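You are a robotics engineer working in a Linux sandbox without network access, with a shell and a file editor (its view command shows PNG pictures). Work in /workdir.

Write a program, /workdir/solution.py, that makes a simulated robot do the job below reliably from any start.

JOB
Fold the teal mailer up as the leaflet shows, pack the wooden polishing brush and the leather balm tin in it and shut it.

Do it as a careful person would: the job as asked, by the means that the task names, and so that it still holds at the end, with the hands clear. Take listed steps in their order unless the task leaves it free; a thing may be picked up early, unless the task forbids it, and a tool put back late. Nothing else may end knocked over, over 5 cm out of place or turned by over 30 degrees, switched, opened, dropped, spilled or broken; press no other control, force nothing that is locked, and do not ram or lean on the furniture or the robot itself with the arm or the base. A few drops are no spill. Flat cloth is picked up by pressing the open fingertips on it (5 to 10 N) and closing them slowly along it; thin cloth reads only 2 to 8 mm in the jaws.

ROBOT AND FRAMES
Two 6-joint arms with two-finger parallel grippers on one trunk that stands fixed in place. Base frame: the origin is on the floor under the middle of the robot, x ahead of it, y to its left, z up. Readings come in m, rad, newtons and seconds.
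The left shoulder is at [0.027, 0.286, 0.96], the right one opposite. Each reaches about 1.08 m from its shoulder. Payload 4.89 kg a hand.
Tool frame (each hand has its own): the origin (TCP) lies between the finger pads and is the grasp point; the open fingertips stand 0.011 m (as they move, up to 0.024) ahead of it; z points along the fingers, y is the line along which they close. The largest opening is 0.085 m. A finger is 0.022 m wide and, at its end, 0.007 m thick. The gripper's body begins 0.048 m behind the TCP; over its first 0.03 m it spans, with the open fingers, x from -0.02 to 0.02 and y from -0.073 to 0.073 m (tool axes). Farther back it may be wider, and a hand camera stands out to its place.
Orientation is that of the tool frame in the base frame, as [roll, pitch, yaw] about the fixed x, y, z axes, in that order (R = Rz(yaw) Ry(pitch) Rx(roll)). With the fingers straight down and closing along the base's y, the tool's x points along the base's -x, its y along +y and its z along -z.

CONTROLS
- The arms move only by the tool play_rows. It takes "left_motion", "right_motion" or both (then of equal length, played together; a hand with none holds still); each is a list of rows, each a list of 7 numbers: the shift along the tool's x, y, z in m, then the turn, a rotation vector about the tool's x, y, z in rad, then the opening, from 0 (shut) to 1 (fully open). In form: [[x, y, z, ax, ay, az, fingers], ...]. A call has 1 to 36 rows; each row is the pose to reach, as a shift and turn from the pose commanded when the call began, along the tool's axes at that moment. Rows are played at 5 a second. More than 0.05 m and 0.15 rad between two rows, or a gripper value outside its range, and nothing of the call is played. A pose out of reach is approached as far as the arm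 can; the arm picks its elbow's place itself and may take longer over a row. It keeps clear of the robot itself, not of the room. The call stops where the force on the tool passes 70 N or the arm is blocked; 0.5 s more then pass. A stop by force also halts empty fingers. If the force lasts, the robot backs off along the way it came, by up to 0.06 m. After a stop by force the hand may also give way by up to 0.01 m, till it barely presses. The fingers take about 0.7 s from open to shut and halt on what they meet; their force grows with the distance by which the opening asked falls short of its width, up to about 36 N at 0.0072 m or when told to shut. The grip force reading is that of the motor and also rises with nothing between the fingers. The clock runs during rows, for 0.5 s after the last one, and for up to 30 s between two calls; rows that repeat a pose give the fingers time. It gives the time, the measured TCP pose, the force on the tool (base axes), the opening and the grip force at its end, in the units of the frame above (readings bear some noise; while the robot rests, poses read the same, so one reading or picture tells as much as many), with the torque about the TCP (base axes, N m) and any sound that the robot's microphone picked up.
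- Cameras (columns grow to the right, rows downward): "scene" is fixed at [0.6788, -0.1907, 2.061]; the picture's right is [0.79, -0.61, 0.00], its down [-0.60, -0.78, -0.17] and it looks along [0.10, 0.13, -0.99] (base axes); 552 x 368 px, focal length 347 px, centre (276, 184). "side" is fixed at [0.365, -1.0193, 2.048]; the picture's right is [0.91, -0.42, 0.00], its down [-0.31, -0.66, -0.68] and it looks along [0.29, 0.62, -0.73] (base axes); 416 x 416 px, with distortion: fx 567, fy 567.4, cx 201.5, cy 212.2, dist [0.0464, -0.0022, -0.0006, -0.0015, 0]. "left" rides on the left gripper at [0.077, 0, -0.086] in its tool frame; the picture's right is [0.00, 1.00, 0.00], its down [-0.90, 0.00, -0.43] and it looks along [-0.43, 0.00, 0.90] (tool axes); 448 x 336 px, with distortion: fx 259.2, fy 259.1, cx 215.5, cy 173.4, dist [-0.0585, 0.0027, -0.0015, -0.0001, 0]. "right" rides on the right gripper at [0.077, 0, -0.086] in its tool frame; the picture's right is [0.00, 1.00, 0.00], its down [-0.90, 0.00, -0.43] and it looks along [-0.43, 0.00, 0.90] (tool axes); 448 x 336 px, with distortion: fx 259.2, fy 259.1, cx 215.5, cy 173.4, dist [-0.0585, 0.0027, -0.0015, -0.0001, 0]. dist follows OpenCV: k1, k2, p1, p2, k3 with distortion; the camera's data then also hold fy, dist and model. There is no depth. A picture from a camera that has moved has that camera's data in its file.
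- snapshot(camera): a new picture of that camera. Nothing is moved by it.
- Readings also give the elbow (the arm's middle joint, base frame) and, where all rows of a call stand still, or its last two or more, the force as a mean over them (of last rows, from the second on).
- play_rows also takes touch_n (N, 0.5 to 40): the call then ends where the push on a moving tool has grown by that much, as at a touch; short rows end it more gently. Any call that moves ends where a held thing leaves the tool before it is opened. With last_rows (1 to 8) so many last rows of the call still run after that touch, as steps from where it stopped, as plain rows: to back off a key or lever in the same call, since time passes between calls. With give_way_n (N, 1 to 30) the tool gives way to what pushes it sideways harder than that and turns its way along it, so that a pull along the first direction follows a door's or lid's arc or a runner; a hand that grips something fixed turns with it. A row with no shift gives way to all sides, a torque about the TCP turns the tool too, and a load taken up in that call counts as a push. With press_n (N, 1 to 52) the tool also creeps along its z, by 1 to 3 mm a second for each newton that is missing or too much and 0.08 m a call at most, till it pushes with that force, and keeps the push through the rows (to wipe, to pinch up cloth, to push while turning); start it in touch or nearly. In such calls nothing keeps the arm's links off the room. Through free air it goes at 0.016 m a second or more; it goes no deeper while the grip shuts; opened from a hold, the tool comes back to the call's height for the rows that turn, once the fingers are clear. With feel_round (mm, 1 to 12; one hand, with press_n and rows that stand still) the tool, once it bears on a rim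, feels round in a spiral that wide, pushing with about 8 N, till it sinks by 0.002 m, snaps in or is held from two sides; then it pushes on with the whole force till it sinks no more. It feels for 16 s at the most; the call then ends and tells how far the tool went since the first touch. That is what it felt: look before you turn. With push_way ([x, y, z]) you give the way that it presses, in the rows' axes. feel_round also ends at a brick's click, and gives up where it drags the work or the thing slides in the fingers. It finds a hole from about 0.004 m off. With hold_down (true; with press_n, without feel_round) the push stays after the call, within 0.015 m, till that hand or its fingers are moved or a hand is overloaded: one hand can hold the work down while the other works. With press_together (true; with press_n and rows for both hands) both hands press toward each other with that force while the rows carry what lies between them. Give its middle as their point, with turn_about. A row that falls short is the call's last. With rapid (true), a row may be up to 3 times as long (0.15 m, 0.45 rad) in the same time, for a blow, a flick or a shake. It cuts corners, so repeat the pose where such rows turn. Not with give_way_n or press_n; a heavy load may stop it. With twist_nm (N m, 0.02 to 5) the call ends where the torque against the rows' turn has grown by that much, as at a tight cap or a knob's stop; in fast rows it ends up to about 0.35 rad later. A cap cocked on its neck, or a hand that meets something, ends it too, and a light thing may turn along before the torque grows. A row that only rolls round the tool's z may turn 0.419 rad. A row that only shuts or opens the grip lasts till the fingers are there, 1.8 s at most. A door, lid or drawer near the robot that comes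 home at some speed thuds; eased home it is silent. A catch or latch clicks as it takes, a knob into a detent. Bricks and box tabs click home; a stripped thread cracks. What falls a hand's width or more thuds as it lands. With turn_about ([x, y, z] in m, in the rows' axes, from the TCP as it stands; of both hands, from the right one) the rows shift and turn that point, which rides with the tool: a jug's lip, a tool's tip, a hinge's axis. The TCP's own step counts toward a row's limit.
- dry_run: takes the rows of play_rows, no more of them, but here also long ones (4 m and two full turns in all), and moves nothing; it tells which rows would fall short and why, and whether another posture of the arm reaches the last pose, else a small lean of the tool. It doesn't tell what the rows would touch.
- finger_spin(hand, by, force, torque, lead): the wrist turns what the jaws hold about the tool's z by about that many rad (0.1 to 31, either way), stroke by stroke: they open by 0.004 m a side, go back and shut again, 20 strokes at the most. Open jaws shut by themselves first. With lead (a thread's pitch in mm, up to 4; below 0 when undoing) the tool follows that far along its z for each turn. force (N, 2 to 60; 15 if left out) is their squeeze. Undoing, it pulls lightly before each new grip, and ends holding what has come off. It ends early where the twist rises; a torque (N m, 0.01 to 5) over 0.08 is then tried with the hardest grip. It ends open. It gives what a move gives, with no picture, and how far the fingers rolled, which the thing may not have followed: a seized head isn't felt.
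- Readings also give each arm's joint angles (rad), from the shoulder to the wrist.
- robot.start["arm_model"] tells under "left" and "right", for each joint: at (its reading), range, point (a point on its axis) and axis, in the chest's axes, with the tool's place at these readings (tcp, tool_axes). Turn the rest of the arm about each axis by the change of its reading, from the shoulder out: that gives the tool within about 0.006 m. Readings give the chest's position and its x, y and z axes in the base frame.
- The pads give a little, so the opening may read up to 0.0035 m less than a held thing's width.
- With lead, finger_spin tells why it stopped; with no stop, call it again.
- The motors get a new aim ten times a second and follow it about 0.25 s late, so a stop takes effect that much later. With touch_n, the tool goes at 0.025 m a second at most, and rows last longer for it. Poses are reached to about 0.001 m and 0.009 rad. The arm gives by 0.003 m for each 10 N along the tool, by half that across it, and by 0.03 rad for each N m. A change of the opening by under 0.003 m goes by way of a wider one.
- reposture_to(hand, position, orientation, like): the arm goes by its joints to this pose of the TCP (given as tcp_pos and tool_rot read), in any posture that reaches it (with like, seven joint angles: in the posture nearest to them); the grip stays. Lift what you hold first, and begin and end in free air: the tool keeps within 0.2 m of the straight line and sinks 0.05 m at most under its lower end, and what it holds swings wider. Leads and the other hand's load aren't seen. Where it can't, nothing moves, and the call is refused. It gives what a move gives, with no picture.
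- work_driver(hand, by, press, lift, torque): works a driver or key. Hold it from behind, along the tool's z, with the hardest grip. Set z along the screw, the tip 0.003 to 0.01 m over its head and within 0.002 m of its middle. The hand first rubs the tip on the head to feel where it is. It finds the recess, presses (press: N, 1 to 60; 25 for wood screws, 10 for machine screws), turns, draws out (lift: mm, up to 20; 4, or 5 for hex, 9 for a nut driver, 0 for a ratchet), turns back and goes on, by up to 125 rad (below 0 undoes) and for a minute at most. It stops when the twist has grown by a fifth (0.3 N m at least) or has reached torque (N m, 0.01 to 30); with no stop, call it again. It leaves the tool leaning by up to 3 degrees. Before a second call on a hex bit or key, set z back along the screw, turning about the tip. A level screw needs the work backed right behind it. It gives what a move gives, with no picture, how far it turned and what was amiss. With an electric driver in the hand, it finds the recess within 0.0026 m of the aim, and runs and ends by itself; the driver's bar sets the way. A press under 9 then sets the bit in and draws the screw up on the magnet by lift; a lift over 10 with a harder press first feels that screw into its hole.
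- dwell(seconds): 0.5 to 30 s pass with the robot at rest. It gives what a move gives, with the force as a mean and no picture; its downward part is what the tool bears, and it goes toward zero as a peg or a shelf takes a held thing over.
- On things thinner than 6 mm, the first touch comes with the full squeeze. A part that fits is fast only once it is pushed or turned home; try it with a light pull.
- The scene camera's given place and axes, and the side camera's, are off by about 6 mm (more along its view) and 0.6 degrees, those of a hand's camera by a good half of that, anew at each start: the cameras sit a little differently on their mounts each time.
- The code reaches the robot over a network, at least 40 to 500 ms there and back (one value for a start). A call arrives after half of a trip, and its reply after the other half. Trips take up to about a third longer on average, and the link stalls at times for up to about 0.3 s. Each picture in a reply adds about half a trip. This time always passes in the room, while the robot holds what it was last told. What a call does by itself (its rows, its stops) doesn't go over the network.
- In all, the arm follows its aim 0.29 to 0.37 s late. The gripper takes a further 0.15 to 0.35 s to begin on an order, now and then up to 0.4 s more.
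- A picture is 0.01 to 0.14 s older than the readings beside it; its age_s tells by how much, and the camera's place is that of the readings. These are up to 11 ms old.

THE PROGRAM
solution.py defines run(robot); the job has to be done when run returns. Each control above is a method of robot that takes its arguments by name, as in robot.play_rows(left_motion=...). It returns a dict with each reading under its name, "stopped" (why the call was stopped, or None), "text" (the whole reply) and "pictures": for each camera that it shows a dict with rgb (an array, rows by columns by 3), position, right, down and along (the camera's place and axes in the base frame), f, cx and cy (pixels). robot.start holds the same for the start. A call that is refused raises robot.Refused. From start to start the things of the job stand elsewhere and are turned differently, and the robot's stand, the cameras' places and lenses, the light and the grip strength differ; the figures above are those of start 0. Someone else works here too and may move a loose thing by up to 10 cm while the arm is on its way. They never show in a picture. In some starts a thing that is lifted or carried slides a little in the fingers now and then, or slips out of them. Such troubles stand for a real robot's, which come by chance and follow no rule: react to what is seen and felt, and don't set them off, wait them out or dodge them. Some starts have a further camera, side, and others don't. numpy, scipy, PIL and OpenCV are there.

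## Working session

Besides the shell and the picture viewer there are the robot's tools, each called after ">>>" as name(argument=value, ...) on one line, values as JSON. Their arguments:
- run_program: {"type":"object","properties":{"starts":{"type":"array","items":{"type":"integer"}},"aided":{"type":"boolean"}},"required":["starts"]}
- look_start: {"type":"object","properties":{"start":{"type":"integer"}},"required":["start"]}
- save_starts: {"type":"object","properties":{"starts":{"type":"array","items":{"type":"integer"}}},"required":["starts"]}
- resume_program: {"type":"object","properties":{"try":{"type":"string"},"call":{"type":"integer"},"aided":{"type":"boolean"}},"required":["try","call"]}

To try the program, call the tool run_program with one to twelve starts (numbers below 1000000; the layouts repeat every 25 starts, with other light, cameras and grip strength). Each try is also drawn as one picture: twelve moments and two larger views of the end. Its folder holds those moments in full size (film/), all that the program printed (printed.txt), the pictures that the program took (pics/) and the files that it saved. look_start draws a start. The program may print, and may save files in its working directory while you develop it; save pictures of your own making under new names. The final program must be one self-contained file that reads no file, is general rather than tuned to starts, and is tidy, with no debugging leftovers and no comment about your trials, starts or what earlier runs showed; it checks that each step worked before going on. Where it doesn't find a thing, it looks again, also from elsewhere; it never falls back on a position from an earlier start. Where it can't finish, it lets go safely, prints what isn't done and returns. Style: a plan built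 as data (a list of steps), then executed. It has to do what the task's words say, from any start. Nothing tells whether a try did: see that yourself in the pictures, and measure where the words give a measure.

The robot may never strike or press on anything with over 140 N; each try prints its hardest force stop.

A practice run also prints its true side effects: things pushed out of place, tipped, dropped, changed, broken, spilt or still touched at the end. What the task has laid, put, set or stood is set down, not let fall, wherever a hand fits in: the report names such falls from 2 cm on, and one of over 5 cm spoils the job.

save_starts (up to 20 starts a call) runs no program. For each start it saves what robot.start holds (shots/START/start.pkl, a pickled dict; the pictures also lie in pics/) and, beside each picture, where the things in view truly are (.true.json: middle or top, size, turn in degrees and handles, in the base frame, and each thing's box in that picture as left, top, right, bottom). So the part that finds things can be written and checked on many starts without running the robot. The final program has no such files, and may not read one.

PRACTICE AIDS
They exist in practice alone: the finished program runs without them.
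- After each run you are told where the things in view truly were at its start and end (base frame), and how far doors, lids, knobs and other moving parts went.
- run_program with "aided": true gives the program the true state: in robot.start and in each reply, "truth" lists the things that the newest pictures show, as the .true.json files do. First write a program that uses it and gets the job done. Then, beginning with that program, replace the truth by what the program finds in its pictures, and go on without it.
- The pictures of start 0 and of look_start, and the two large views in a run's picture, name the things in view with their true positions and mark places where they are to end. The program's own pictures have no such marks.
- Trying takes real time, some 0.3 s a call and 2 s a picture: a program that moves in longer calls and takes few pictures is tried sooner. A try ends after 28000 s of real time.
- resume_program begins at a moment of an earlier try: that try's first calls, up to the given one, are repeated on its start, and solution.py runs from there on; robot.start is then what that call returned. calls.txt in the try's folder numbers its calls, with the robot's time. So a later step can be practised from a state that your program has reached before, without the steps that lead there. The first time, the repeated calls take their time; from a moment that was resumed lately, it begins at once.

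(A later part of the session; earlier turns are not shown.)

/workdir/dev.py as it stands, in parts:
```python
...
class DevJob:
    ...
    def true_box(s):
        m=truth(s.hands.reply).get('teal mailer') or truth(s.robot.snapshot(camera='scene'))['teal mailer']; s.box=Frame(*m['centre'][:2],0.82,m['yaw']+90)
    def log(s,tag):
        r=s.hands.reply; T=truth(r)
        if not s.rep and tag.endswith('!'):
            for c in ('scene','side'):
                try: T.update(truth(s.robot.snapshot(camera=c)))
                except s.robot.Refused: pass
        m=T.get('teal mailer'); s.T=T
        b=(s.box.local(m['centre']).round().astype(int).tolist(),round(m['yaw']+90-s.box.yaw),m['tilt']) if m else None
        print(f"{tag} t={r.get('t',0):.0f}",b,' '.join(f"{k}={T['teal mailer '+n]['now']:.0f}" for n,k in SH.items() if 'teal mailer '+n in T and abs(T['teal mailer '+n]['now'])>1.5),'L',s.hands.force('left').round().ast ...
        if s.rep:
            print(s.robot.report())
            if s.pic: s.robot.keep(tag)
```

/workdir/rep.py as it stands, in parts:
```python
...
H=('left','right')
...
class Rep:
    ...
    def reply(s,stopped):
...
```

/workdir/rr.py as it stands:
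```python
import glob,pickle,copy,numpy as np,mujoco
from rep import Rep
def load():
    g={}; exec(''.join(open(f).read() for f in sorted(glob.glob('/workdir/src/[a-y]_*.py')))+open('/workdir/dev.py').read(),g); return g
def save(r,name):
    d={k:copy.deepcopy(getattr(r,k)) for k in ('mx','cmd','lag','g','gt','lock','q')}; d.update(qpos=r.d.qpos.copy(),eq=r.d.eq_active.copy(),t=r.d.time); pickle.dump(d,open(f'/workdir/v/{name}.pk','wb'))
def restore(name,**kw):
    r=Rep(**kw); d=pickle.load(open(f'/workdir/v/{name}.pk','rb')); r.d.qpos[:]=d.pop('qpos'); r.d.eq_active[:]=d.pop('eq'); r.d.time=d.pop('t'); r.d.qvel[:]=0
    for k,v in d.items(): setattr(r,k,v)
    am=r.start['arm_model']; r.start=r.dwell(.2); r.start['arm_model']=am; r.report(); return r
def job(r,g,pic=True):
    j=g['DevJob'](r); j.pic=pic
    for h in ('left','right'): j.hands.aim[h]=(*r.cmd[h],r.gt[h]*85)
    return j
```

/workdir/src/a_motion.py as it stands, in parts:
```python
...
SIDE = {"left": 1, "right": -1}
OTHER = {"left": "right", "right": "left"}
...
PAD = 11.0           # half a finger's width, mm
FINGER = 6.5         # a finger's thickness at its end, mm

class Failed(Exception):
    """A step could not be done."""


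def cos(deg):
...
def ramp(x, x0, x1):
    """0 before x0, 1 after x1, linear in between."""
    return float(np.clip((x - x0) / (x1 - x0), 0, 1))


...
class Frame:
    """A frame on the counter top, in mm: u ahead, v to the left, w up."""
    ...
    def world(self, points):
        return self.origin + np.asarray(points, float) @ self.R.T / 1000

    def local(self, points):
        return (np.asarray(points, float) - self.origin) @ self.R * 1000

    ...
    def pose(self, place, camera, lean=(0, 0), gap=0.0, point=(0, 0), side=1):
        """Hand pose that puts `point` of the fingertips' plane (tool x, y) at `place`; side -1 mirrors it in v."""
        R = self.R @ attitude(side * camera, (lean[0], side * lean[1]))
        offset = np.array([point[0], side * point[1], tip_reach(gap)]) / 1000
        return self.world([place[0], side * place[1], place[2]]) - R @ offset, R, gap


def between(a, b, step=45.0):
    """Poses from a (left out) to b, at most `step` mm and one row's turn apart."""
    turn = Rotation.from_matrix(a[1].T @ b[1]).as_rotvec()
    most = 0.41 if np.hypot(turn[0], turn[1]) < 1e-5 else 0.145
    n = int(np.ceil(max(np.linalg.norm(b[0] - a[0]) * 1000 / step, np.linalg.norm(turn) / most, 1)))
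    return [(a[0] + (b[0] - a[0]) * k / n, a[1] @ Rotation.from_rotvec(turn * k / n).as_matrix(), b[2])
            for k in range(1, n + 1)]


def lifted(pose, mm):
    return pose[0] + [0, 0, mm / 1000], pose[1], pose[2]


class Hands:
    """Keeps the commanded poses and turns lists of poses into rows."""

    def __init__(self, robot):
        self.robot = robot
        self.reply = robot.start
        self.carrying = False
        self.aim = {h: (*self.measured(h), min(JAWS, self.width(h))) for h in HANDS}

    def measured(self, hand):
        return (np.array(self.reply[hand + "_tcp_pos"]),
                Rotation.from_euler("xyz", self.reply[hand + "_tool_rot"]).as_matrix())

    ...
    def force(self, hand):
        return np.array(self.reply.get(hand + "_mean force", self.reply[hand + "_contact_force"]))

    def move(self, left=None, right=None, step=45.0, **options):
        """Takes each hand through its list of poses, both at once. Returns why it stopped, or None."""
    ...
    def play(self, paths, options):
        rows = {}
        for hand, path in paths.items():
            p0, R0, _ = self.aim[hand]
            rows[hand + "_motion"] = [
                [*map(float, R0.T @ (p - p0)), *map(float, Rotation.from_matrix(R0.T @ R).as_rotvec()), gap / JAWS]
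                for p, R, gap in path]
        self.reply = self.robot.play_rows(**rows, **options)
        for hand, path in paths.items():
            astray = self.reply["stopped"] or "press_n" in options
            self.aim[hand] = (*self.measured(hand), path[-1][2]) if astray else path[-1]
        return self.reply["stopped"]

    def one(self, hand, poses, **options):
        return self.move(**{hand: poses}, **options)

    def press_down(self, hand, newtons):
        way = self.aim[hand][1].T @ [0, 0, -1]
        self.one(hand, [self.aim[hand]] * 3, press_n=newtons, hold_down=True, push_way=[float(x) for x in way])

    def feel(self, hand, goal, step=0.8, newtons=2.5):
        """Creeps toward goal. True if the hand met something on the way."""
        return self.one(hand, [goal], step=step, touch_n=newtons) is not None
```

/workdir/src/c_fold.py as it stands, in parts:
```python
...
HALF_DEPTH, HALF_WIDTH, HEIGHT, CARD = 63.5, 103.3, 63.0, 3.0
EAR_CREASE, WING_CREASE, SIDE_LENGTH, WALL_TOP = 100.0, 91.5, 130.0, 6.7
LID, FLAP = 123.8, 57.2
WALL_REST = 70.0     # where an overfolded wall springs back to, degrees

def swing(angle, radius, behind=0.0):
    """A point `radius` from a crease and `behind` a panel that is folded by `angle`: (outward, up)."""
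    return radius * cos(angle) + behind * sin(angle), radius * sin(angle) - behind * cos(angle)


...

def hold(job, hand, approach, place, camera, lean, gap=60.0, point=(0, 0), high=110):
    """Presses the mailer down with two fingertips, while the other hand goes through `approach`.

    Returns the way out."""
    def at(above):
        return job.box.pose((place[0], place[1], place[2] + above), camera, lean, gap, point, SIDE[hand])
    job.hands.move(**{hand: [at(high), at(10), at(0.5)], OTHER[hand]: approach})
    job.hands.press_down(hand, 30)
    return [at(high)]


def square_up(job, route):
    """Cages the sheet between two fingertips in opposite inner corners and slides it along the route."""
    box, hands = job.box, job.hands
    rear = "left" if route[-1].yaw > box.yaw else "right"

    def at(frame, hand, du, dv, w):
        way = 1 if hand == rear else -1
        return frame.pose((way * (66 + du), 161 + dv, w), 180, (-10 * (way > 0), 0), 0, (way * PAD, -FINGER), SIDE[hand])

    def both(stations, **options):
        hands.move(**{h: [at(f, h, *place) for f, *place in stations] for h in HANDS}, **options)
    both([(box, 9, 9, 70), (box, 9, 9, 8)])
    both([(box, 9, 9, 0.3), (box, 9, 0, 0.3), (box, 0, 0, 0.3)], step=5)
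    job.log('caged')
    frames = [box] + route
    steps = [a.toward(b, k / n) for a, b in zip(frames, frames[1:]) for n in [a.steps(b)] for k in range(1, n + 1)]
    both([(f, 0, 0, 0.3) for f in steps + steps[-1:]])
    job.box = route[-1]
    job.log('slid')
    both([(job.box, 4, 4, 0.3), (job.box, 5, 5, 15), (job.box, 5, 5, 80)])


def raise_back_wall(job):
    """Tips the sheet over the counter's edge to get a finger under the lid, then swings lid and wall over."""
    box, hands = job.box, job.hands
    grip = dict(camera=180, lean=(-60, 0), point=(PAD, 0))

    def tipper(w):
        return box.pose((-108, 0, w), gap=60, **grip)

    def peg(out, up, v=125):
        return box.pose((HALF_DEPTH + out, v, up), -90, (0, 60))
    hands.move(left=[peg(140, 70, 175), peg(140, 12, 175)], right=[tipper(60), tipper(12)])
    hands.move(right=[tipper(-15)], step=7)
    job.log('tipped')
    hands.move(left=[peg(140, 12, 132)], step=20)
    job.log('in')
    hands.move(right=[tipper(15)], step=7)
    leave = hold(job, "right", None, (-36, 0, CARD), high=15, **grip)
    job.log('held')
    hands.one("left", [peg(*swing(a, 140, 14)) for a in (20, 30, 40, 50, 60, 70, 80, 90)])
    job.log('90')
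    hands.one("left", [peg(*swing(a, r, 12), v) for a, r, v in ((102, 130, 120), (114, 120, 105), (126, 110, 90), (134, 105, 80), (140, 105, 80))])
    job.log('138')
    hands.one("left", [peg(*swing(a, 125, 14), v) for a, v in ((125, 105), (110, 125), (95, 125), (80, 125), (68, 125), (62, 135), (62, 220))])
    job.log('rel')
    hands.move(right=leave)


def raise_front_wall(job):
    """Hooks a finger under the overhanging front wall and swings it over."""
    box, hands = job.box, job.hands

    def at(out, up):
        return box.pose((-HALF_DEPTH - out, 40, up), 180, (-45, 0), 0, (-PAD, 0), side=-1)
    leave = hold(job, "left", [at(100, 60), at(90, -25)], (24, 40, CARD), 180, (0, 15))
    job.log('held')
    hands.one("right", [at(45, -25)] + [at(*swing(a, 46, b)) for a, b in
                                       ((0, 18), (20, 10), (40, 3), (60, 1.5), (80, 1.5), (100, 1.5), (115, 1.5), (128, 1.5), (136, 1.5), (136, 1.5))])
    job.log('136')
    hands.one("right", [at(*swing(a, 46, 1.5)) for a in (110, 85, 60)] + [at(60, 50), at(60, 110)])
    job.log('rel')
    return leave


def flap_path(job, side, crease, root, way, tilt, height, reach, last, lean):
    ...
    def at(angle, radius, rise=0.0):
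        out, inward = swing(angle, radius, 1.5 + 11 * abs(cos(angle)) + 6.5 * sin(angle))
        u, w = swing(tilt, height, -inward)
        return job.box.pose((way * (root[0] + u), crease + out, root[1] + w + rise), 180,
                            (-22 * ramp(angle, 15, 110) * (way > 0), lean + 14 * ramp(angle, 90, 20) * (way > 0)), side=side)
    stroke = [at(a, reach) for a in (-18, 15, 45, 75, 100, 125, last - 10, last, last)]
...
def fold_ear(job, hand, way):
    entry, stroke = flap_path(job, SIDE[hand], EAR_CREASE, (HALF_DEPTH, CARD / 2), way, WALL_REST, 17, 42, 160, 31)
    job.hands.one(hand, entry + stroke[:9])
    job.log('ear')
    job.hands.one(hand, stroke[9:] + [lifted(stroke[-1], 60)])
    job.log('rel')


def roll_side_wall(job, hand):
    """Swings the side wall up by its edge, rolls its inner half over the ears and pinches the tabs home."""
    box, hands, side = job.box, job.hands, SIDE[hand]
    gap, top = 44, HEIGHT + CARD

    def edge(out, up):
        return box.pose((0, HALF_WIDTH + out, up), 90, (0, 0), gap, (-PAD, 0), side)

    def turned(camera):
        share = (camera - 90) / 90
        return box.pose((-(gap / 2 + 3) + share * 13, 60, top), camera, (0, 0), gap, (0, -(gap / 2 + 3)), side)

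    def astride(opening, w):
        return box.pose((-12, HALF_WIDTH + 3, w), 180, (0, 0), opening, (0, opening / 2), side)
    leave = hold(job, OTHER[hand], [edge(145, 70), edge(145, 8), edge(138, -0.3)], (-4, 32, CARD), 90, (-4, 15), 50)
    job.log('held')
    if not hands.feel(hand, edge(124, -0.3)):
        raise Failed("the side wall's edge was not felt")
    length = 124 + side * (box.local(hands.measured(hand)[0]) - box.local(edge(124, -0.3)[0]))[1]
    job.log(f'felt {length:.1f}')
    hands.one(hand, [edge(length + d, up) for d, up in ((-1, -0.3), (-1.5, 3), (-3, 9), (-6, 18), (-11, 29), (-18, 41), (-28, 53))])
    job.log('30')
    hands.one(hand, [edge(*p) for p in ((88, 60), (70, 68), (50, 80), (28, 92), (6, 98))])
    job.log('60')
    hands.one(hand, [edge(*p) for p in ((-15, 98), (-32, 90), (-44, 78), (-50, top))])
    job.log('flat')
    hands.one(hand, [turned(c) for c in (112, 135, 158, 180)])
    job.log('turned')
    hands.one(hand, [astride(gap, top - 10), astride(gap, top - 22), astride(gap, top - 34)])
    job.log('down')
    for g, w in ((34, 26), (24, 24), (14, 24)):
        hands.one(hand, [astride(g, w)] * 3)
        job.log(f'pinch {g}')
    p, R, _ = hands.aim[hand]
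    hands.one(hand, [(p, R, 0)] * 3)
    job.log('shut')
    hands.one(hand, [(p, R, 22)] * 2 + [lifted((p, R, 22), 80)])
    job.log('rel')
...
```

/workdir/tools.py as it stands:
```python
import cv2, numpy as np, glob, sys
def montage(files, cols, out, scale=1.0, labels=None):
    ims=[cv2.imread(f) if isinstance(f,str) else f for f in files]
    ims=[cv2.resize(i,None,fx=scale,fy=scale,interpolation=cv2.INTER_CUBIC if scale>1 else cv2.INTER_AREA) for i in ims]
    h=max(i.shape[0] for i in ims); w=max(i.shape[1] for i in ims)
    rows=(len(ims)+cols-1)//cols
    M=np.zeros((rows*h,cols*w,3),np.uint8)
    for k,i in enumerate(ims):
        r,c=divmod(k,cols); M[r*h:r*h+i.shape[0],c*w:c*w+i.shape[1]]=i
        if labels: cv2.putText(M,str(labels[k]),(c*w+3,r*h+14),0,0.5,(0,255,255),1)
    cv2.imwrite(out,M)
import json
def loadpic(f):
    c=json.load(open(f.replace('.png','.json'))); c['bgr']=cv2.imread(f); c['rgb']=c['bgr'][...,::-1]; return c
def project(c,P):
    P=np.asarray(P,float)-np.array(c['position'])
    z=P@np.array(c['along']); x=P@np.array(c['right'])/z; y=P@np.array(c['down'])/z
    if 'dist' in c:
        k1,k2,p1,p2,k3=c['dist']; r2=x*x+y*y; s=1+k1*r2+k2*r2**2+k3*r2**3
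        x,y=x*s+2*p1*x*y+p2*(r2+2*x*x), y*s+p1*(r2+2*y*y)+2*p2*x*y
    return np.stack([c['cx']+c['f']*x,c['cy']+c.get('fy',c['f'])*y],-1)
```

>>> run_program(starts=[0], aided=true)

```text
start 0: the program crashed; ended at 122 s after 49 calls; force stops 1, the hardest at 110 N; side effects: care box is still touched; picture: runs/012_start0/film.png
truly, at the start (base frame, m): teal mailer middle [0.723, -0.018, 0.821], turned -75.0 degrees; wooden polishing brush middle [0.771, -0.364, 0.834], turned -119.0 degrees; teal mailer inside top [0.726, -0.017, 0.823], turned -75.0 degrees; leather balm tin middle [0.752, 0.274, 0.832], turned -93.0 degrees; teal mailer left front ear middle [0.599, 0.083, 0.821], turned to -0.0 degrees (shut 90.0, open 0.0); teal mailer left inner wall middle [0.671, 0.179, 0.821], turned to 0.0 degrees (shut 90.0, open 0.0); teal mailer left wall top middle [0.68, 0.146, 0.821], turned to 0.0 degrees (shut 90.0, open 0.0); teal mailer left outer wall middle [0.688, 0.113, 0.821], turned to 0.0 degrees (shut 90.0, open 0.0); teal mailer front wall middle [0.63, -0.042, 0.821], turned to 0.0 degrees (shut 90.0, open 0.0); teal mailer left back ear middle [0.781, 0.13, 0.821], turned to 0.0 degrees (shut 90.0, open 0.0); teal mailer back wall middle [0.815, 0.006, 0.821], turned to -0.0 degrees (shut 90.0, open 0.0); yellow polishing cloth middle [0.741, -0.625, 0.842]; teal mailer left lid wing middle [0.878, 0.142, 0.821], turned to 0.0 degrees (shut 90.0, open 0.0)
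truly, at the end (base frame, m): teal mailer middle [0.7, -0.039, 0.821], turned -78.0 degrees; wooden polishing brush middle [0.771, -0.364, 0.834], turned -119.0 degrees; teal mailer inside top [0.704, -0.038, 0.823], turned -78.0 degrees; leather balm tin middle [0.751, 0.238, 0.832], turned -94.0 degrees; teal mailer front wall middle [0.624, -0.056, 0.85], turned to 64.3 degrees (shut 90.0, open 0.0); teal mailer left front ear middle [0.628, 0.049, 0.861], turned to 86.7 degrees (shut 90.0, open 0.0); teal mailer left back ear middle [0.73, 0.077, 0.861], turned to 76.2 degrees (shut 90.0, open 0.0); teal mailer back wall middle [0.777, -0.022, 0.849], turned to 61.6 degrees (shut 90.0, open 0.0); teal mailer right outer wall middle [0.729, -0.171, 0.822], turned to 0.1 degrees (shut 90.0, open 0.0); teal mailer right front ear middle [0.652, -0.181, 0.849], turned to 1.1 degrees (shut 90.0, open 0.0); teal mailer left outer wall middle [0.671, 0.093, 0.822], turned to 0.3 degrees (shut 90.0, open 0.0); teal mailer right back ear middle [0.804, -0.148, 0.848], turned to -0.8 degrees (shut 90.0, open 0.0); teal mailer left lid wing middle [0.793, 0.099, 0.935], turned to 12.8 degrees (shut 90.0, open 0.0); teal mailer right wall top middle [0.736, -0.205, 0.822], turned to -0.0 degrees (shut 90.0, open 0.0); teal mailer left wall top middle [0.664, 0.127, 0.822], turned to -0.1 degrees (shut 90.0, open 0.0); teal mailer lid middle [0.821, -0.013, 0.932], turned to -0.2 degrees (shut 90.0, open 0.0)
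truly, parts that move: teal mailer left front ear turns from 90 (shut) to 0 (open) degrees: -0 at the start, -4.8 to 159.7 on the way, 86.7 at the end; teal mailer left inner wall turns from 90 (shut) to 0 (open) degrees: 0 at the start, -0.1 to 0 on the way, -0.1 at the end; teal mailer left wall top turns from 90 (shut) to 0 (open) degrees: 0 at the start, -0.1 to 0 on the way, -0.1 at the end; teal mailer left outer wall turns from 90 (shut) to 0 (open) degrees: 0 at the start, -0.2 to 0.4 on the way, 0.3 at the end; teal mailer front wall turns from 90 (shut) to 0 (open) degrees: 0 at the start, -3.8 to 137.1 on the way, 64.3 at the end; teal mailer left back ear turns from 90 (shut) to 0 (open) degrees: 0 at the start, -2.9 to 146.2 on the way, 76.2 at the end; teal mailer back wall turns from 90 (shut) to 0 (open) degrees: -0 at the start, -1.2 to 136.3 on the way, 61.6 at the end; teal mailer left lid wing turns from 90 (shut) to 0 (open) degrees: 0 at the start, 0 to 30.8 on the way, 12.8 at the end
 0, 1] R [-4, -1, 29] w 0 53  stops so far: 1, the hardest at 110 N
rel t=93 ([7, 0, 1], 0, 0) F=64 B=58 lfe=87 lw=13 L [0, -1, 0] R [-3, 0, 29] w 0 53  stops so far: 1, the hardest at 110 N
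ear t=98 ([7, 0, 1], 0, 0) F=64 B=64 lfe=87 lbe=146 lw=13 L [0, 0, 0] R [-3, -1, 29] w 0 53  stops so far: 1, the hardest at 110 N
rel t=100 ([7, 0, 1], 0, 0) F=64 B=62 lfe=87 lbe=76 lw=13 L [0, -1, 0] R [-2, -1, 28] w 0 53  stops so far: 1, the hardest at 110 N
lears! t=100 ([7, 0, 1], 0, 0) F=64 B=62 lfe=87 lbe=76 lw=13 L [0, -1, 0] R [-2, -1, 28] w 0 53  stops so far: 1, the hardest at 110 N
held t=113 ([1, 0, 1], 0, 0) F=64 B=62 lfe=87 lbe=76 L [-3, 3, 11] R [-10, 0, 25] w 44 52  stops so far: 1, the hardest at 110 N
felt 138.7 t=114 ([2, 0, 1], 0, 0) F=64 B=62 lfe=87 lbe=76 L [0, 0, 3] R [-11, 0, 30] w 42 53 stopped in row 1 (left hand): the force on the tool changed  stops so far: 1, the hardest at 110 N
30 t=116 ([2, 0, 1], 0, 0) F=64 B=62 lfe=87 lbe=76 L [0, 0, 0] R [-12, 0, 30] w 45 53  stops so far: 1, the hardest at 110 N
60 t=118 ([2, 0, 1], 0, 0) F=64 B=62 lfe=87 lbe=76 lw=13 L [0, 0, 0] R [-12, 1, 30] w 45 53  stops so far: 1, the hardest at 110 N
flat t=120 ([2, 0, 1], 0, 0) F=64 B=62 lfe=87 lbe=76 lw=13 L [-1, 0, -1] R [-11, 1, 30] w 45 53  stops so far: 1, the hardest at 110 N
Traceback (most recent call last):
  File "solution.py", line 336, in run
    leave=roll_side_wall(j,'left'); j.log('side!')
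  File "solution.py", line 289, in roll_side_wall
    hands.one(hand, [turned(c) for c in (112, 135, 158, 180)])
    ~~~~~~~~~^^^^^^^^^^^^^^^^^^^^^^^^^^^^^^^^^^^^^^^^^^^^^^^^^
  File "solution.py", line 134, in one
    return self.move(**{hand: poses}, **options)
           ~~~~~~~~~^^^^^^^^^^^^^^^^^^^^^^^^^^^^
  File "solution.py", line 112, in move
    stopped = self.play({hand: path[first:first + 36] for hand, path in paths.items()}, options)
  File "solution.py", line 127, in play
    self.reply = self.robot.play_rows(**rows, **options)
                 ~~~~~~~~~~~~~~~~~~~~^^^^^^^^^^^^^^^^^^^
Refused: row 1 steps farther than a row can; nothing moved
```

```bash
cd /workdir; cat runs/012*/printed.txt
```

```text
caged t=7 ([0, 0, 1], 0, 0)  L [0, 0, 0] R [0, -1, 0] w 0 0 
slid t=10 ([5, 0, 2], -1, 0)  L [0, -1, 0] R [0, 0, 3] w 0 0 
sq! t=12 ([5, 0, 2], -1, 0)  L [-1, 0, 0] R [0, 0, 0] w 0 0 
tipped t=23 ([-13, 1, 35], 0, 27) F=-4 L [0, 0, 0] R [0, -1, 2] w 0 60 
in t=25 ([-13, 1, 35], 0, 27) F=-4 L [1, 0, 0] R [0, 0, 2] w 0 60 
held t=31 ([-3, 0, 1], 0, 0) B=8 Lid=4 lw=10 L [0, 0, -1] R [1, -1, 18] w 0 61 
90 t=34 ([-3, 0, 1], 0, 0) B=75 Lid=8 lw=31 L [2, 2, -2] R [0, -2, 30] w 0 61 
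138 t=36 ([-3, 0, 1], 0, 0) B=136 Lid=7 lbe=-3 lw=13 L [2, 0, 2] R [0, -1, 30] w 0 61 
rel t=39 ([-3, 0, 1], 0, 0) B=65 lw=13 L [-1, 0, 0] R [1, -1, 30] w 0 61 
back! t=40 ([-3, 0, 1], 0, 0) B=64 lw=13 L [0, 0, 0] R [0, 0, 0] w 0 60 
held t=51 ([2, -13, 1], 0, 0) B=61 lw=13 L [-2, 2, 14] R [0, 0, 0] w 63 0 
136 t=54 ([5, -13, 1], 1, 0) F=137 B=61 lfe=-4 rfe=-4 lw=13 L [2, 2, 29] R [-15, -3, 11] w 65 0 
rel t=58 ([5, -13, 1], 1, 0) F=72 B=61 lw=13 L [0, 0, 30] R [0, 1, 0] w 65 0 
ear t=62 ([5, -13, 2], 1, 0) F=84 B=61 rfe=5 lw=13 L [-2, 1, 8] R [-9, -3, 6] w 62 0 stopped in row 15 (right hand): the force on the tool passed stops so far: 1, the hardest at 110 N
rel t=64 ([25, -15, 1], 13, 0) F=72 B=59 lw=13 L [2, 0, 7] R [0, 0, 0] w 62 0  stops so far: 1, the hardest at 110 N
ear t=70 ([24, -15, 1], 13, 0) F=72 B=59 L [-1, 1, 6] R [-1, 1, 0] w 62 0  stops so far: 1, the hardest at 110 N
rel t=72 ([24, -15, 1], 13, 0) F=72 B=59 lw=13 L [1, 1, 6] R [2, 0, 0] w 62 0  stops so far: 1, the hardest at 110 N
rears! t=72 ([24, -15, 1], 13, 0) F=72 B=59 lw=13 L [1, 1, 6] R [2, 0, 0] w 62 0  stops so far: 1, the hardest at 110 N
ear t=91 ([7, 0, 1], 0, 0) F=64 B=58 lfe=160 L [0, 0, 1] R [-4, -1, 29] w 0 53  stops so far: 1, the hardest at 110 N
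rel t=93 ([7, 0, 1], 0, 0) F=64 B=58 lfe=87 lw=13 L [0, -1, 0] R [-3, 0, 29] w 0 53  stops so far: 1, the hardest at 110 N
ear t=98 ([7, 0, 1], 0, 0) F=64 B=64 lfe=87 lbe=146 lw=13 L [0, 0, 0] R [-3, -1, 29] w 0 53  stops so far: 1, the hardest at 110 N
rel t=100 ([7, 0, 1], 0, 0) F=64 B=62 lfe=87 lbe=76 lw=13 L [0, -1, 0] R [-2, -1, 28] w 0 53  stops so far: 1, the hardest at 110 N
lears! t=100 ([7, 0, 1], 0, 0) F=64 B=62 lfe=87 lbe=76 lw=13 L [0, -1, 0] R [-2, -1, 28] w 0 53  stops so far: 1, the hardest at 110 N
held t=113 ([1, 0, 1], 0, 0) F=64 B=62 lfe=87 lbe=76 L [-3, 3, 11] R [-10, 0, 25] w 44 52  stops so far: 1, the hardest at 110 N
felt 138.7 t=114 ([2, 0, 1], 0, 0) F=64 B=62 lfe=87 lbe=76 L [0, 0, 3] R [-11, 0, 30] w 42 53 stopped in row 1 (left hand): the force on the tool changed  stops so far: 1, the hardest at 110 N
30 t=116 ([2, 0, 1], 0, 0) F=64 B=62 lfe=87 lbe=76 L [0, 0, 0] R [-12, 0, 30] w 45 53  stops so far: 1, the hardest at 110 N
60 t=118 ([2, 0, 1], 0, 0) F=64 B=62 lfe=87 lbe=76 lw=13 L [0, 0, 0] R [-12, 1, 30] w 45 53  stops so far: 1, the hardest at 110 N
flat t=120 ([2, 0, 1], 0, 0) F=64 B=62 lfe=87 lbe=76 lw=13 L [-1, 0, -1] R [-11, 1, 30] w 45 53  stops so far: 1, the hardest at 110 N
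Traceback (most recent call last):
  File "solution.py", line 336, in run
    leave=roll_side_wall(j,'left'); j.log('side!')
  File "solution.py", line 289, in roll_side_wall
    hands.one(hand, [turned(c) for c in (112, 135, 158, 180)])
    ~~~~~~~~~^^^^^^^^^^^^^^^^^^^^^^^^^^^^^^^^^^^^^^^^^^^^^^^^^
  File "solution.py", line 134, in one
    return self.move(**{hand: poses}, **options)
           ~~~~~~~~~^^^^^^^^^^^^^^^^^^^^^^^^^^^^
  File "solution.py", line 112, in move
    stopped = self.play({hand: path[first:first + 36] for hand, path in paths.items()}, options)
  File "solution.py", line 127, in play
    self.reply = self.robot.play_rows(**rows, **options)
                 ~~~~~~~~~~~~~~~~~~~~^^^^^^^^^^^^^^^^^^^
Refused: row 1 steps farther than a row can; nothing moved
```

```bash
cd /workdir; ls runs/012_start0/film runs/012_start0/pics | tr '\n' ' '; cat runs/012_start0/calls.txt | tr '\n' ';'
```

```text
runs/012_start0/film: 00_0s.png 01_13s.png 02_21s.png 03_34s.png 04_41s.png 05_55s.png 06_62s.png 07_73s.png 08_91s.png 09_101s.png 10_110s.png 11_122s.png  runs/012_start0/pics: 000_left.json 000_left.png 000_right.json 000_right.png 000_scene.json 000_scene.png 000_side.json 000_side.png 006_scene.json 006_scene.png 007_side.json 007_side.png 023_scene.json 023_scene.png 024_side.json 024_side.png 038_scene.json 038_scene.png 039_side.json 039_side.png 051_scene.json 051_scene.png 052_side.json 052_side.png 1 4.5 s play_rows;2 7.0 s play_rows;3 10.2 s play_rows;4 12.2 s play_rows;5 12.8 s snapshot;6 13.6 s snapshot;7 16.4 s play_rows;8 20.6 s play_rows;9 22.6 s play_rows;10 24.7 s play_rows;11 26.8 s play_rows;12 28.8 s play_rows;13 30.7 s play_rows;14 33.5 s play_rows;15 35.7 s play_rows;16 38.8 s play_rows;17 40.1 s play_rows;18 40.7 s snapshot;19 41.5 s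 snapshot;20 45.5 s play_rows;21 48.3 s play_rows;22 50.9 s play_rows;23 54.3 s play_rows;24 57.6 s play_rows;25 61.5 s play_rows;26 64.4 s play_rows;27 69.9 s play_rows;28 72.3 s play_rows;29 72.8 s snapshot;30 73.6 s snapshot;31 76.7 s play_rows;32 80.6 s play_rows;33 83.1 s play_rows;34 85.8 s play_rows;35 90.9 s play_rows;36 93.3 s play_rows;37 97.9 s play_rows;38 100.3 s play_rows;39 100.8 s snapshot;40 101.5 s snapshot;41 103.3 s play_rows;42 105.0 s play_rows;43 110.2 s play_rows;44 112.6 s play_rows;45 113.8 s play_rows;46 116.4 s play_rows;47 118.5 s play_rows;48 120.5 s play_rows;
```

View /workdir/runs/012_start0/film.png

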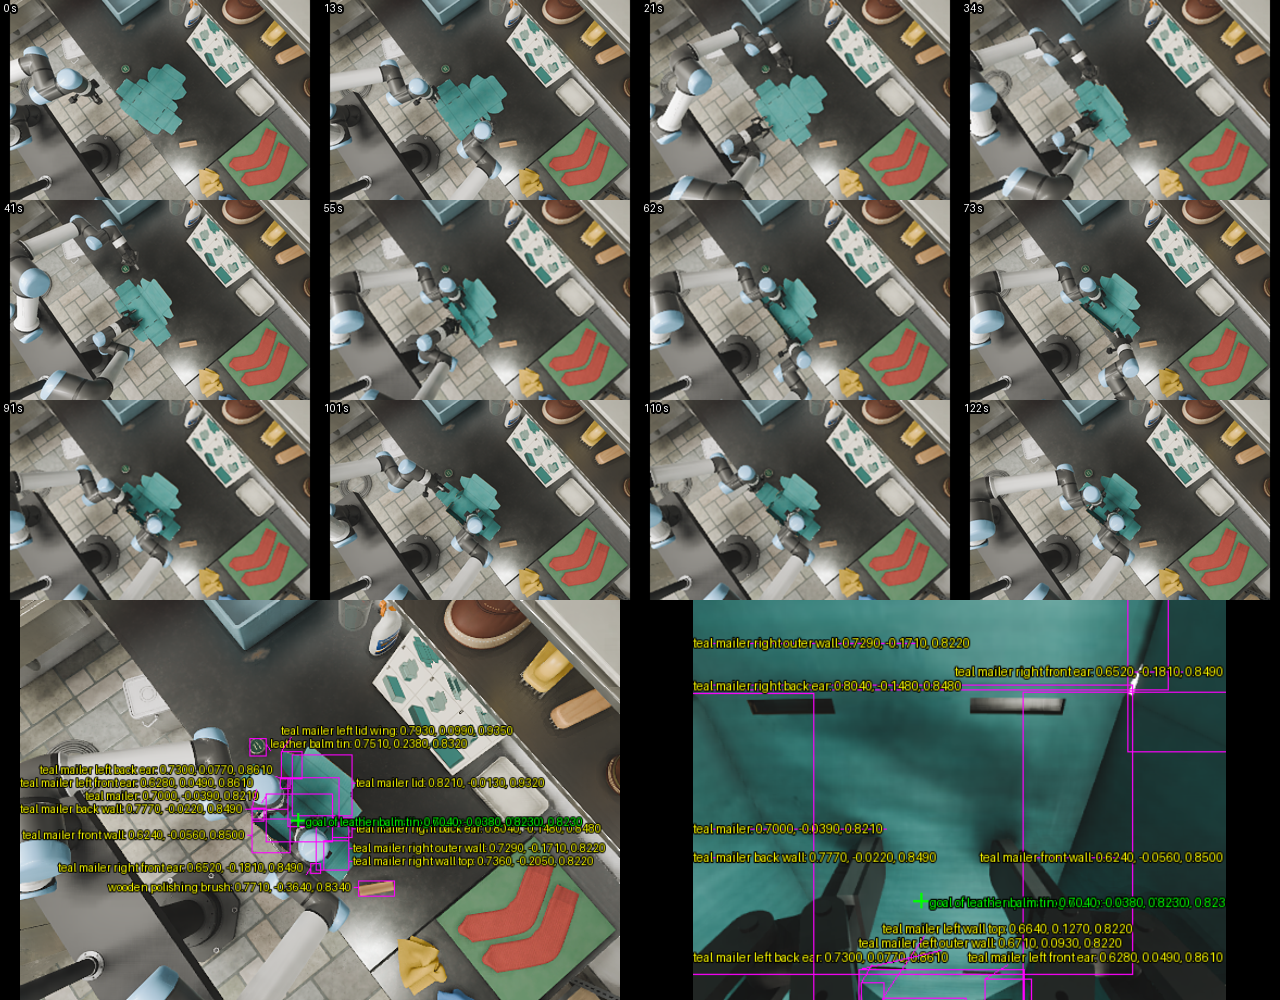

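```bash
cd /workdir; cat > t2b.py <<'E'
from rr import *
g=load(); r=restore('A',muf=.6,mut=.5); j=job(r,g,False); r.views=[(-.5,-.3,.45)]
j.hands.move(right=[j.box.pose((-140,0,110),180,(-45,0))], left=[j.box.pose((0,200,130),180,(0,15),60)])
leave=g['raise_front_wall'](j)
j.box=g['Frame'](*j.box.world((-4,13,0)),j.box.yaw-1)
e,s=g['flap_path'](j,-1,100,(63.5,1.5),-1,70,17,42,160,31)
st=[j.hands.aim['right']]+e+s[:9]; k=0
for a,b in zip(st,st[1:]):
    n=len(g['between'](a,b)); k+=n; print(k,j.box.local(b[0]+b[1][:,2]*.024).round())
g['fold_ear'](j,'right',-1)
E
python3 t2b.py | tail -16; python3 -c "
from tools import *
import cv2
ims=[cv2.imread('runs/012_start0/film/'+f) for f in ('05_55s.png','06_62s.png')]; print(ims[0].shape)
h,w=ims[0].shape[:2]
montage([i[int(h*.25):int(h*.95),int(w*.25):int(w*.7)] for i in ims],2,'v/m.png',2.0 if w<700 else 1.3)"
```

```text
   contacts left pad>base:30, right pad>front wall:4 | gap 38 
7 [ -96. -183.   78.]
9 [ -96. -183.    8.]
11 [ -90. -137.   10.]
12 [ -72. -144.   17.]
13 [ -51. -140.   24.]
14 [ -34. -121.   31.]
15 [ -29. -102.   32.]
16 [-30. -87.  32.]
17 [-38. -71.  29.]
18 [-43. -65.  27.]
19 [-43. -65.  27.]
ear t=34 ([5, -13, 1], 1, 0) F=63 B=67 Lid=3 rfe=166 lw=18 L [0, 0, 29] R [1, -1, 1] w 59 0 
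   contacts left pad>base:30, right link>right front ear:6, right foll>right front ear:4, right pad>right front ear:3 | gap 58 
rel t=35 ([5, -13, 1], 1, 0) F=69 B=67 Lid=3 rfe=87 lw=18 L [0, 0, 30] R [0, 0, 0] w 59 0 
   contacts left pad>base:29, right pad>right front ear:1, right foll>right front ear:0 | gap 62 
(400, 640, 3)
```

View /workdir/v/m.png

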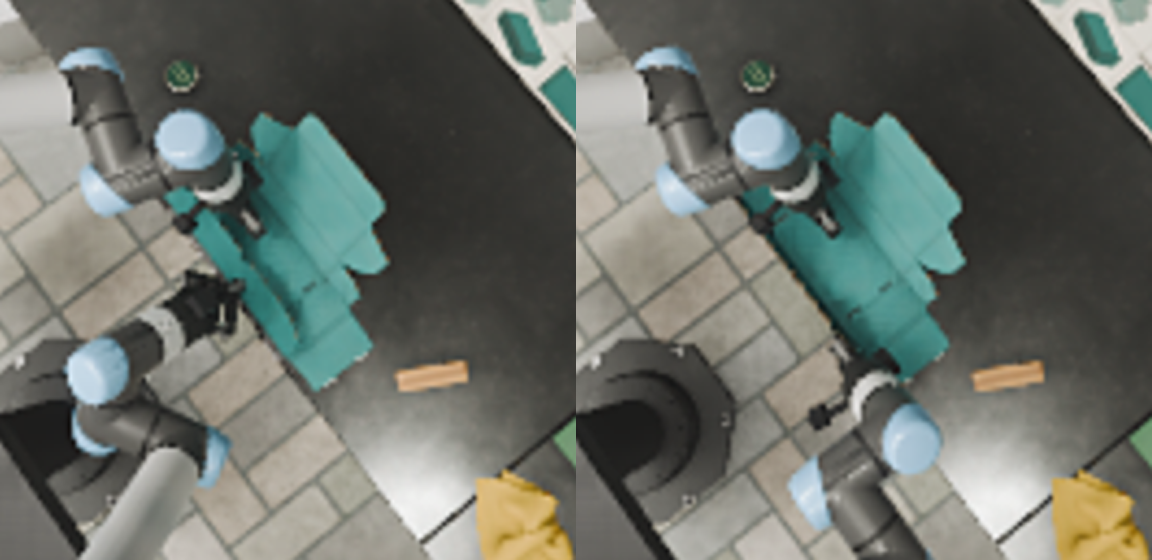

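```bash
cd /workdir; python3 - <<'E'
import cv2,numpy as np,glob
for f in sorted(glob.glob('runs/012_start0/film/*.png')):
    i=cv2.imread(f)[120:160,235:285].astype(int); m=(i[...,1]>i[...,2]+15)&(i[...,1]>i[...,0]+15); ys,xs=np.nonzero(m); print(f[-10:],len(xs),xs.mean().round(1),ys.mean().round(1),end=' | ')
s=open('src/a_motion.py').read()
s=s.replace("most = 0.41 if np.hypot(turn[0], turn[1]) < 1e-5 else 0.145","most = 0.41 if np.hypot(turn[0], turn[1]) + np.linalg.norm(b[0] - a[0]) < 1e-6 else 0.145")
a=s.index("    def press_down"); b=s.index("    def feel")
s=s[:a]+s[b:]
s=s.replace('''class Hands:''','''def pressed(pose, newtons):
    """The pose to command so that a hand which just touches at `pose` presses straight down with this force."""
    along = pose[1][:, 2]
    return pose[0] + newtons * GIVE * (along * abs(along[2]) - [0, 0, 1]), pose[1], pose[2]


class Hands:''').replace("\n\n\nclass Failed","\nGIVE = 0.00015       # how far the arm gives across the tool (twice that along it), m per N\n\n\nclass Failed")
s=s.replace('''astray = self.reply["stopped"] or "press_n" in options
            self.aim[hand] = (*self.measured(hand), path[-1][2]) if astray else path[-1]''','''self.aim[hand] = (*self.measured(hand), path[-1][2]) if self.reply["stopped"] else path[-1]''')
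open('src/a_motion.py','w').write(s)
s=open('src/c_fold.py').read()
a=s.index("def hold("); b=s.index("def square_up")
s=s[:a]+'''def hold(job, hand, approach, place, camera, lean, gap=0.0, high=110):
    """Presses the mailer down with the shut fingers, while the other hand goes through `approach`.

    Returns the way out."""
    def at(above):
        pose = job.box.pose((place[0], place[1], place[2] + above), camera, lean, gap, side=SIDE[hand])
        return lifted(pose, PAD * abs(pose[1][2, 0]) + FINGER * abs(pose[1][2, 1]))
    firm = pressed(at(0), 30)
    job.hands.move(**{hand: [at(high), at(10), at(3), at(0), firm], OTHER[hand]: approach})
    return [at(0), at(high)]


'''+s[b:]
s=s.replace('''grip = dict(camera=180, lean=(-60, 0), point=(PAD, 0))''','''grip = dict(camera=180, lean=(-60, 0))''').replace("gap=60, **grip)","gap=60, point=(PAD, 0), **grip)").replace("tipper(-15)","tipper(-7)").replace("(-36, 0, CARD), high=15, **grip)","(-31, 0, CARD), gap=60, high=15, **grip)")
s=s.replace("(24, 40, CARD), 180, (0, 15))","(26, 25, CARD), 180, (0, 20))").replace("(-HALF_DEPTH - out, 40, up)","(-HALF_DEPTH - out, 28, up)").replace("(136, 1.5), (136, 1.5)","(134, 1.5), (134, 1.5)")
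s=s.replace("(-22 * ramp(angle, 15, 110) * (way > 0), lean + 14 * ramp(angle, 90, 20) * (way > 0)), side=side)","(way * 12 * early - 20 * (1 - early) * (way > 0), lean + 14 * early), side=side)").replace("        out, inward = swing(angle, radius,","        early = ramp(angle, 110, 15)\n        out, inward = swing(angle, radius,")
s=s.replace("WALL_REST, 17, 42, 160, 31)","WALL_REST, 18, 47, 158, 31)").replace("WALL_REST = 70.0","WALL_REST = 67.0")
s=s.replace("def roll_side_wall(job, hand):","""def hold_by_ears(job, hand, approach):
    \"\"\"Presses two ears down and toward each other, which stands the front and back walls upright.\"\"\"
    def at(tilt, depth=0.0, shift=0.0):
        out, up = swing(tilt, 53, -45)
        return job.box.pose((shift, EAR_CREASE + 7, CARD / 2 + up - depth), 90, (0, 0),
                            2 * (HALF_DEPTH + out) - FINGER, side=SIDE[hand])
    job.hands.move(**{hand: [at(65, -45, 3), at(65, -6, 3), at(65, 1, 3)], OTHER[hand]: approach})
    job.log('on ears')
    job.hands.one(hand, [at(t, 1.0, 3 * ramp(t, 85, 65)) for t in range(68, 93, 3)] + [at(92, 3), at(92, 5)])
    return [at(92), at(80), at(68), lifted(at(65), 50)]


def roll_side_wall(job, hand, by_ears=False):""")
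s=s.replace('''    leave = hold(job, OTHER[hand], [edge(145, 70), edge(145, 8), edge(138, -0.3)], (-4, 32, CARD), 90, (-4, 15), 50)
''','''    approach = [edge(145, 70), edge(145, 8), edge(138, 1), edge(138, 0)]
    if by_ears:
        leave = hold_by_ears(job, OTHER[hand], approach)
    else:
        leave = hold(job, OTHER[hand], approach, (-4, 32, CARD), 90, (0, 15))
''').replace("edge(124, -0.3)","edge(124, 0)")
s=s.replace("((-1, -0.3), (-1.5, 3), (-3, 9), (-6, 18), (-11, 29), (-18, 41), (-28, 53))","((-0.5, 0), (-0.8, 3), (-1.8, 9), (-4, 18), (-8, 29), (-14, 42), (-24, 55))").replace("((88, 60), (70, 68)","((90, 63), (70, 70)")
s=s.replace("job.log('flat')","job.log('flat!')").replace("job.log('down')","job.log('down!')")
s=s.replace("hands.one(hand, [astride(gap, top - 10), astride(gap, top - 22), astride(gap, top - 34)])","if hands.one(hand, [astride(gap, top - 10), astride(gap, top - 22), astride(gap, top - 34)], touch_n=25):\n        job.log('jam!')\n        return leave")
open('src/c_fold.py','w').write(s)
s=open('dev.py').read()
s=s.replace("if l and not l.startswith(('t:',","if l and not l.startswith(('stops so far','t:',")
open('dev.py','w').write(s)
E
cat > e1.py <<'E'

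def run(robot):
    j=DevJob(robot); H=j.hands; ears=abs(j.box.yaw)<5
    square_up(j,[Frame(0.662,-0.035,.82,0)]); j.log('sq'); j.true_box()
    H.move(right=[j.box.pose((-140,-120,110),180,(-45,0),60)])
    raise_back_wall(j); j.log('back'); j.true_box()
    H.move(right=[j.box.pose((-140,0,110),180,(-45,0))], left=[j.box.pose((0,200,130),180,(0,15))])
    leave=raise_front_wall(j)
    fold_ear(j,'right',-1); fold_ear(j,'right',1); j.log('rears')
    H.move(left=leave+[j.box.pose((-40,220,120),180,(0,30))]); j.true_box()
    H.move(right=[j.box.pose((-20,140,130),90,(0,15),side=-1)])
    leave=hold(j,'right',None,(-4,32,3),90,(0,15)); j.log('held')
    fold_ear(j,'left',-1); fold_ear(j,'left',1); j.log('lears!')
    H.move(right=leave); j.true_box()
    leave=roll_side_wall(j,'left',ears); j.log('side!')
    H.move(left=[lifted(H.aim['left'],60)]); H.move(right=leave); j.log('end!')
E
cat > tr.py <<'E'
import sys
from rr import *
g=load(); exec(open(sys.argv[1]).read(),g); r=Rep(box=(0.73,-0.089,0.02),muf=.6,mut=.5); r.views=[(-.6,.1,.35)]
g['run'](r)
E
python3 tr.py e1.py | cut -c1-200 | tail -44
```

```text
/00_0s.png 139 15.3 16.9 | 01_13s.png 133 15.3 16.9 | 02_21s.png 139 15.3 16.9 | 03_34s.png 0 nan nan | 04_41s.png 139 15.5 17.0 | 05_55s.png 116 15.3 16.9 | 06_62s.png 115 15.3 16.8 | 07_73s.png 117 15.3 16.9 | 08_91s.png 144 15.0 17.0 | 9_101s.png 67 22.0 24.8 | 0_110s.png 82 21.6 25.3 | 1_122s.png 130 21.5 25.3 | rel t=37 ([0, 0, 1], 0, 0) F=69 B=67 Lid=3 lw=18 L [0, 0, 25] R [0, 0, 0] w -1 0 
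   contacts left pad>base:25, right pad>front wall:4 | gap 27 
ear t=42 ([0, 0, 1], 0, 0) F=64 B=67 Lid=3 rfe=154 lw=18 L [0, 0, 25] R [1, -1, 1] w -1 -0 
   contacts left pad>base:25, right foll>right front ear:2, right pad>right front ear:2 | gap 58 
rel t=44 ([0, 0, 1], 0, 0) F=69 B=67 Lid=3 rfe=80 lw=18 L [0, 0, 25] R [0, 0, 0] w -1 0 
   contacts left pad>base:25, right pad>right front ear:1, right foll>right front ear:0 | gap 58 
ear t=48 ([0, 0, 1], 0, 0) F=69 B=63 Lid=3 rfe=80 rbe=149 lw=18 L [0, 0, 25] R [0, -1, 1] w -1 -0 
   contacts left pad>base:25, right foll>right back ear:1, right pad>right back ear:2 | gap 32 
rel t=50 ([0, 0, 1], 0, 0) F=69 B=67 Lid=3 rfe=80 rbe=78 lw=18 L [0, 0, 25] R [0, 0, 0] w -1 0 
   contacts left pad>base:25, right pad>right back ear:1, right foll>right back ear:0 | gap 40 
rears t=50 ([0, 0, 1], 0, 0) F=69 B=67 Lid=3 rfe=80 rbe=78 lw=18 L [0, 0, 25] R [0, 0, 0] w -1 0 
   contacts  | gap 9000 
held t=58 ([0, 0, 1], 0, 0) F=69 B=67 Lid=3 rfe=80 rbe=78 lw=18 L [0, 0, 0] R [0, 1, 28] w 0 -0 
   contacts left pad>base:24, right pad>base:28 | gap 131 
ear t=62 ([0, 0, 1], 0, 0) F=64 B=67 Lid=3 lfe=153 rfe=80 rbe=78 lw=18 L [1, 1, 1] R [0, 0, 28] w -0 -0 
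   contacts right pad>base:28, left foll>left front ear:2, left pad>left front ear:2 | gap 75 
rel t=64 ([0, 0, 1], 0, 0) F=69 B=67 Lid=3 lfe=80 rfe=80 rbe=78 lw=18 L [0, 0, 0] R [0, 0, 28] w 0 -0 
   contacts right pad>base:28, left pad>left front ear:1, left foll>left front ear:0 | gap 78 
ear t=68 ([0, 0, 1], 0, 0) F=69 B=63 Lid=3 lfe=80 rfe=80 lbe=150 rbe=78 lw=18 L [0, 1, 1] R [0, 0, 28] w -0 -0 
   contacts right pad>base:28, left foll>left back ear:1, left pad>left back ear:2 | gap 70 
rel t=70 ([0, 0, 1], 0, 0) F=69 B=67 Lid=3 lfe=80 rfe=80 lbe=78 rbe=78 lw=18 L [0, 0, 0] R [0, 0, 28] w 0 -0 
   contacts right pad>base:28, left pad>left back ear:1, left foll>left back ear:0 | gap 81 
lears! t=70 ([0, 0, 1], 0, 0) F=69 B=67 Lid=3 lfe=80 rfe=80 lbe=78 rbe=78 lw=18 L [0, 0, 0] R [0, 0, 28] w 0 -0 
   contacts  | gap 9000 
on ears t=75 ([0, 0, 2], 0, 0) F=69 B=68 Lid=3 lfe=80 rfe=80 lbe=78 rbe=77 lw=18 L [0, 0, 0] R [0, 0, 3] w 44 84 
   contacts right pad>base:26, right pad>right back ear:3, right pad>right front ear:0 | gap 163 
held t=78 ([0, 0, 2], 0, 0) F=92 B=90 Lid=-2 lfe=80 rfe=79 lbe=78 rbe=76 lw=18 L [0, 0, 0] R [0, -2, 21] w 44 26 
   contacts right pad>right front ear:12, right pad>right back ear:12, right coup>right lid wing:1 | gap 279 
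felt 130.2 t=81 ([0, 0, 2], 0, 0) F=92 B=90 Lid=-2 lfe=80 rfe=78 lbe=78 rbe=74 lw=18 L [0, 0, 0] R [0, -2, 21] w 44 26 the force on the tool changed by as much as was asked
   contacts right pad>right front ear:12, right coup>right lid wing:1, right pad>right back ear:12, left pad>left inner wall:2 | gap 271 
30 t=83 ([0, 0, 2], 0, 0) F=92 B=89 Lid=-2 lfe=80 rfe=77 lbe=78 rbe=73 lt=9 li=7 lw=18 L [0, 0, 0] R [0, -2, 20] w 44 26 
   contacts right pad>right front ear:12, right coup>right lid wing:1, right pad>right back ear:12, left pad>left inner wall:12 | gap 248 
60 t=85 ([15, 2, 9], -7, 4) F=91 B=89 lfe=80 rfe=74 lbe=78 rbe=76 ro=4 lt=9 li=7 lw=60 L [-1, 4, 2] R [-2, -3, 19] w 44 26 
   contacts right pad>right front ear:12, right coup>right lid wing:1, right pad>right back ear:14, left foll>left lid wing:7 | gap 147 
flat! t=86 ([19, 3, 7], -9, 3) F=91 B=90 Lid=-3 lfe=80 rfe=67 lbe=78 rbe=72 ro=3 lt=9 li=7 lw=135 L [0, 5, 4] R [-3, -3, 17] w 44 26 
   contacts right pad>right front ear:9, left foll>left lid wing:4, right pad>right back ear:13, left coup>left lid wing:4, right coup>right lid wing:1, left foll>front wall:5 | gap 91 
turned t=89 ([17, 7, 7], -8, 3) F=90 B=90 Lid=-3 lfe=60 rfe=60 lbe=78 rbe=66 ro=3 lt=9 li=7 lw=70 rw=-2 L [1, -2, 0] R [-1, -1, 12] w 44 26 
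   contacts left foll>front wall:3, right pad>right front ear:7, left coup>left lid wing:3, right pad>right back ear:13, left pad>front wall:2, left foll>left lid wing:2, right coup>right lid wing:1, 
jam! t=91 ([17, 7, 1], -8, 0) F=92 B=91 Lid=-3 lfe=78 rfe=55 lbe=78 rbe=62 lt=9 li=7 lw=70 rw=-4 L [0, 0, 4] R [-2, -1, 11] w 44 26 the force on the tool changed by as much as was asked
   contacts left pad>left front ear:2, right pad>right front ear:5, right coup>right lid wing:1, right pad>right back ear:9, left foll>left front ear:25 | gap 89 
side! t=91 ([17, 7, 1], -8, 0) F=92 B=91 Lid=-3 lfe=78 rfe=55 lbe=78 rbe=62 lt=9 li=7 lw=70 rw=-4 L [0, 0, 4] R [-2, -1, 11] w 44 26 the force on the tool changed by as much as was asked
   contacts  | gap 9000 
end! t=94 ([20, 10, 2], -8, 0) F=69 B=67 Lid=3 lfe=80 rfe=80 lbe=78 rbe=78 lt=9 li=7 lw=70 L [0, 0, 0] R [0, 0, 0] w 44 84 
   contacts left foll>left front ear:3, left pad>left front ear:2, right pad>right front ear:4, right coup>right lid wing:1, right pad>right back ear:8 | gap 81 <stdin>:3: RuntimeWarning: Mean of empty slice.
numpy/_core/_methods.py:144: RuntimeWarning: invalid value encountered in scalar divide
  ret = ret.dtype.type(ret / rcount)
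```

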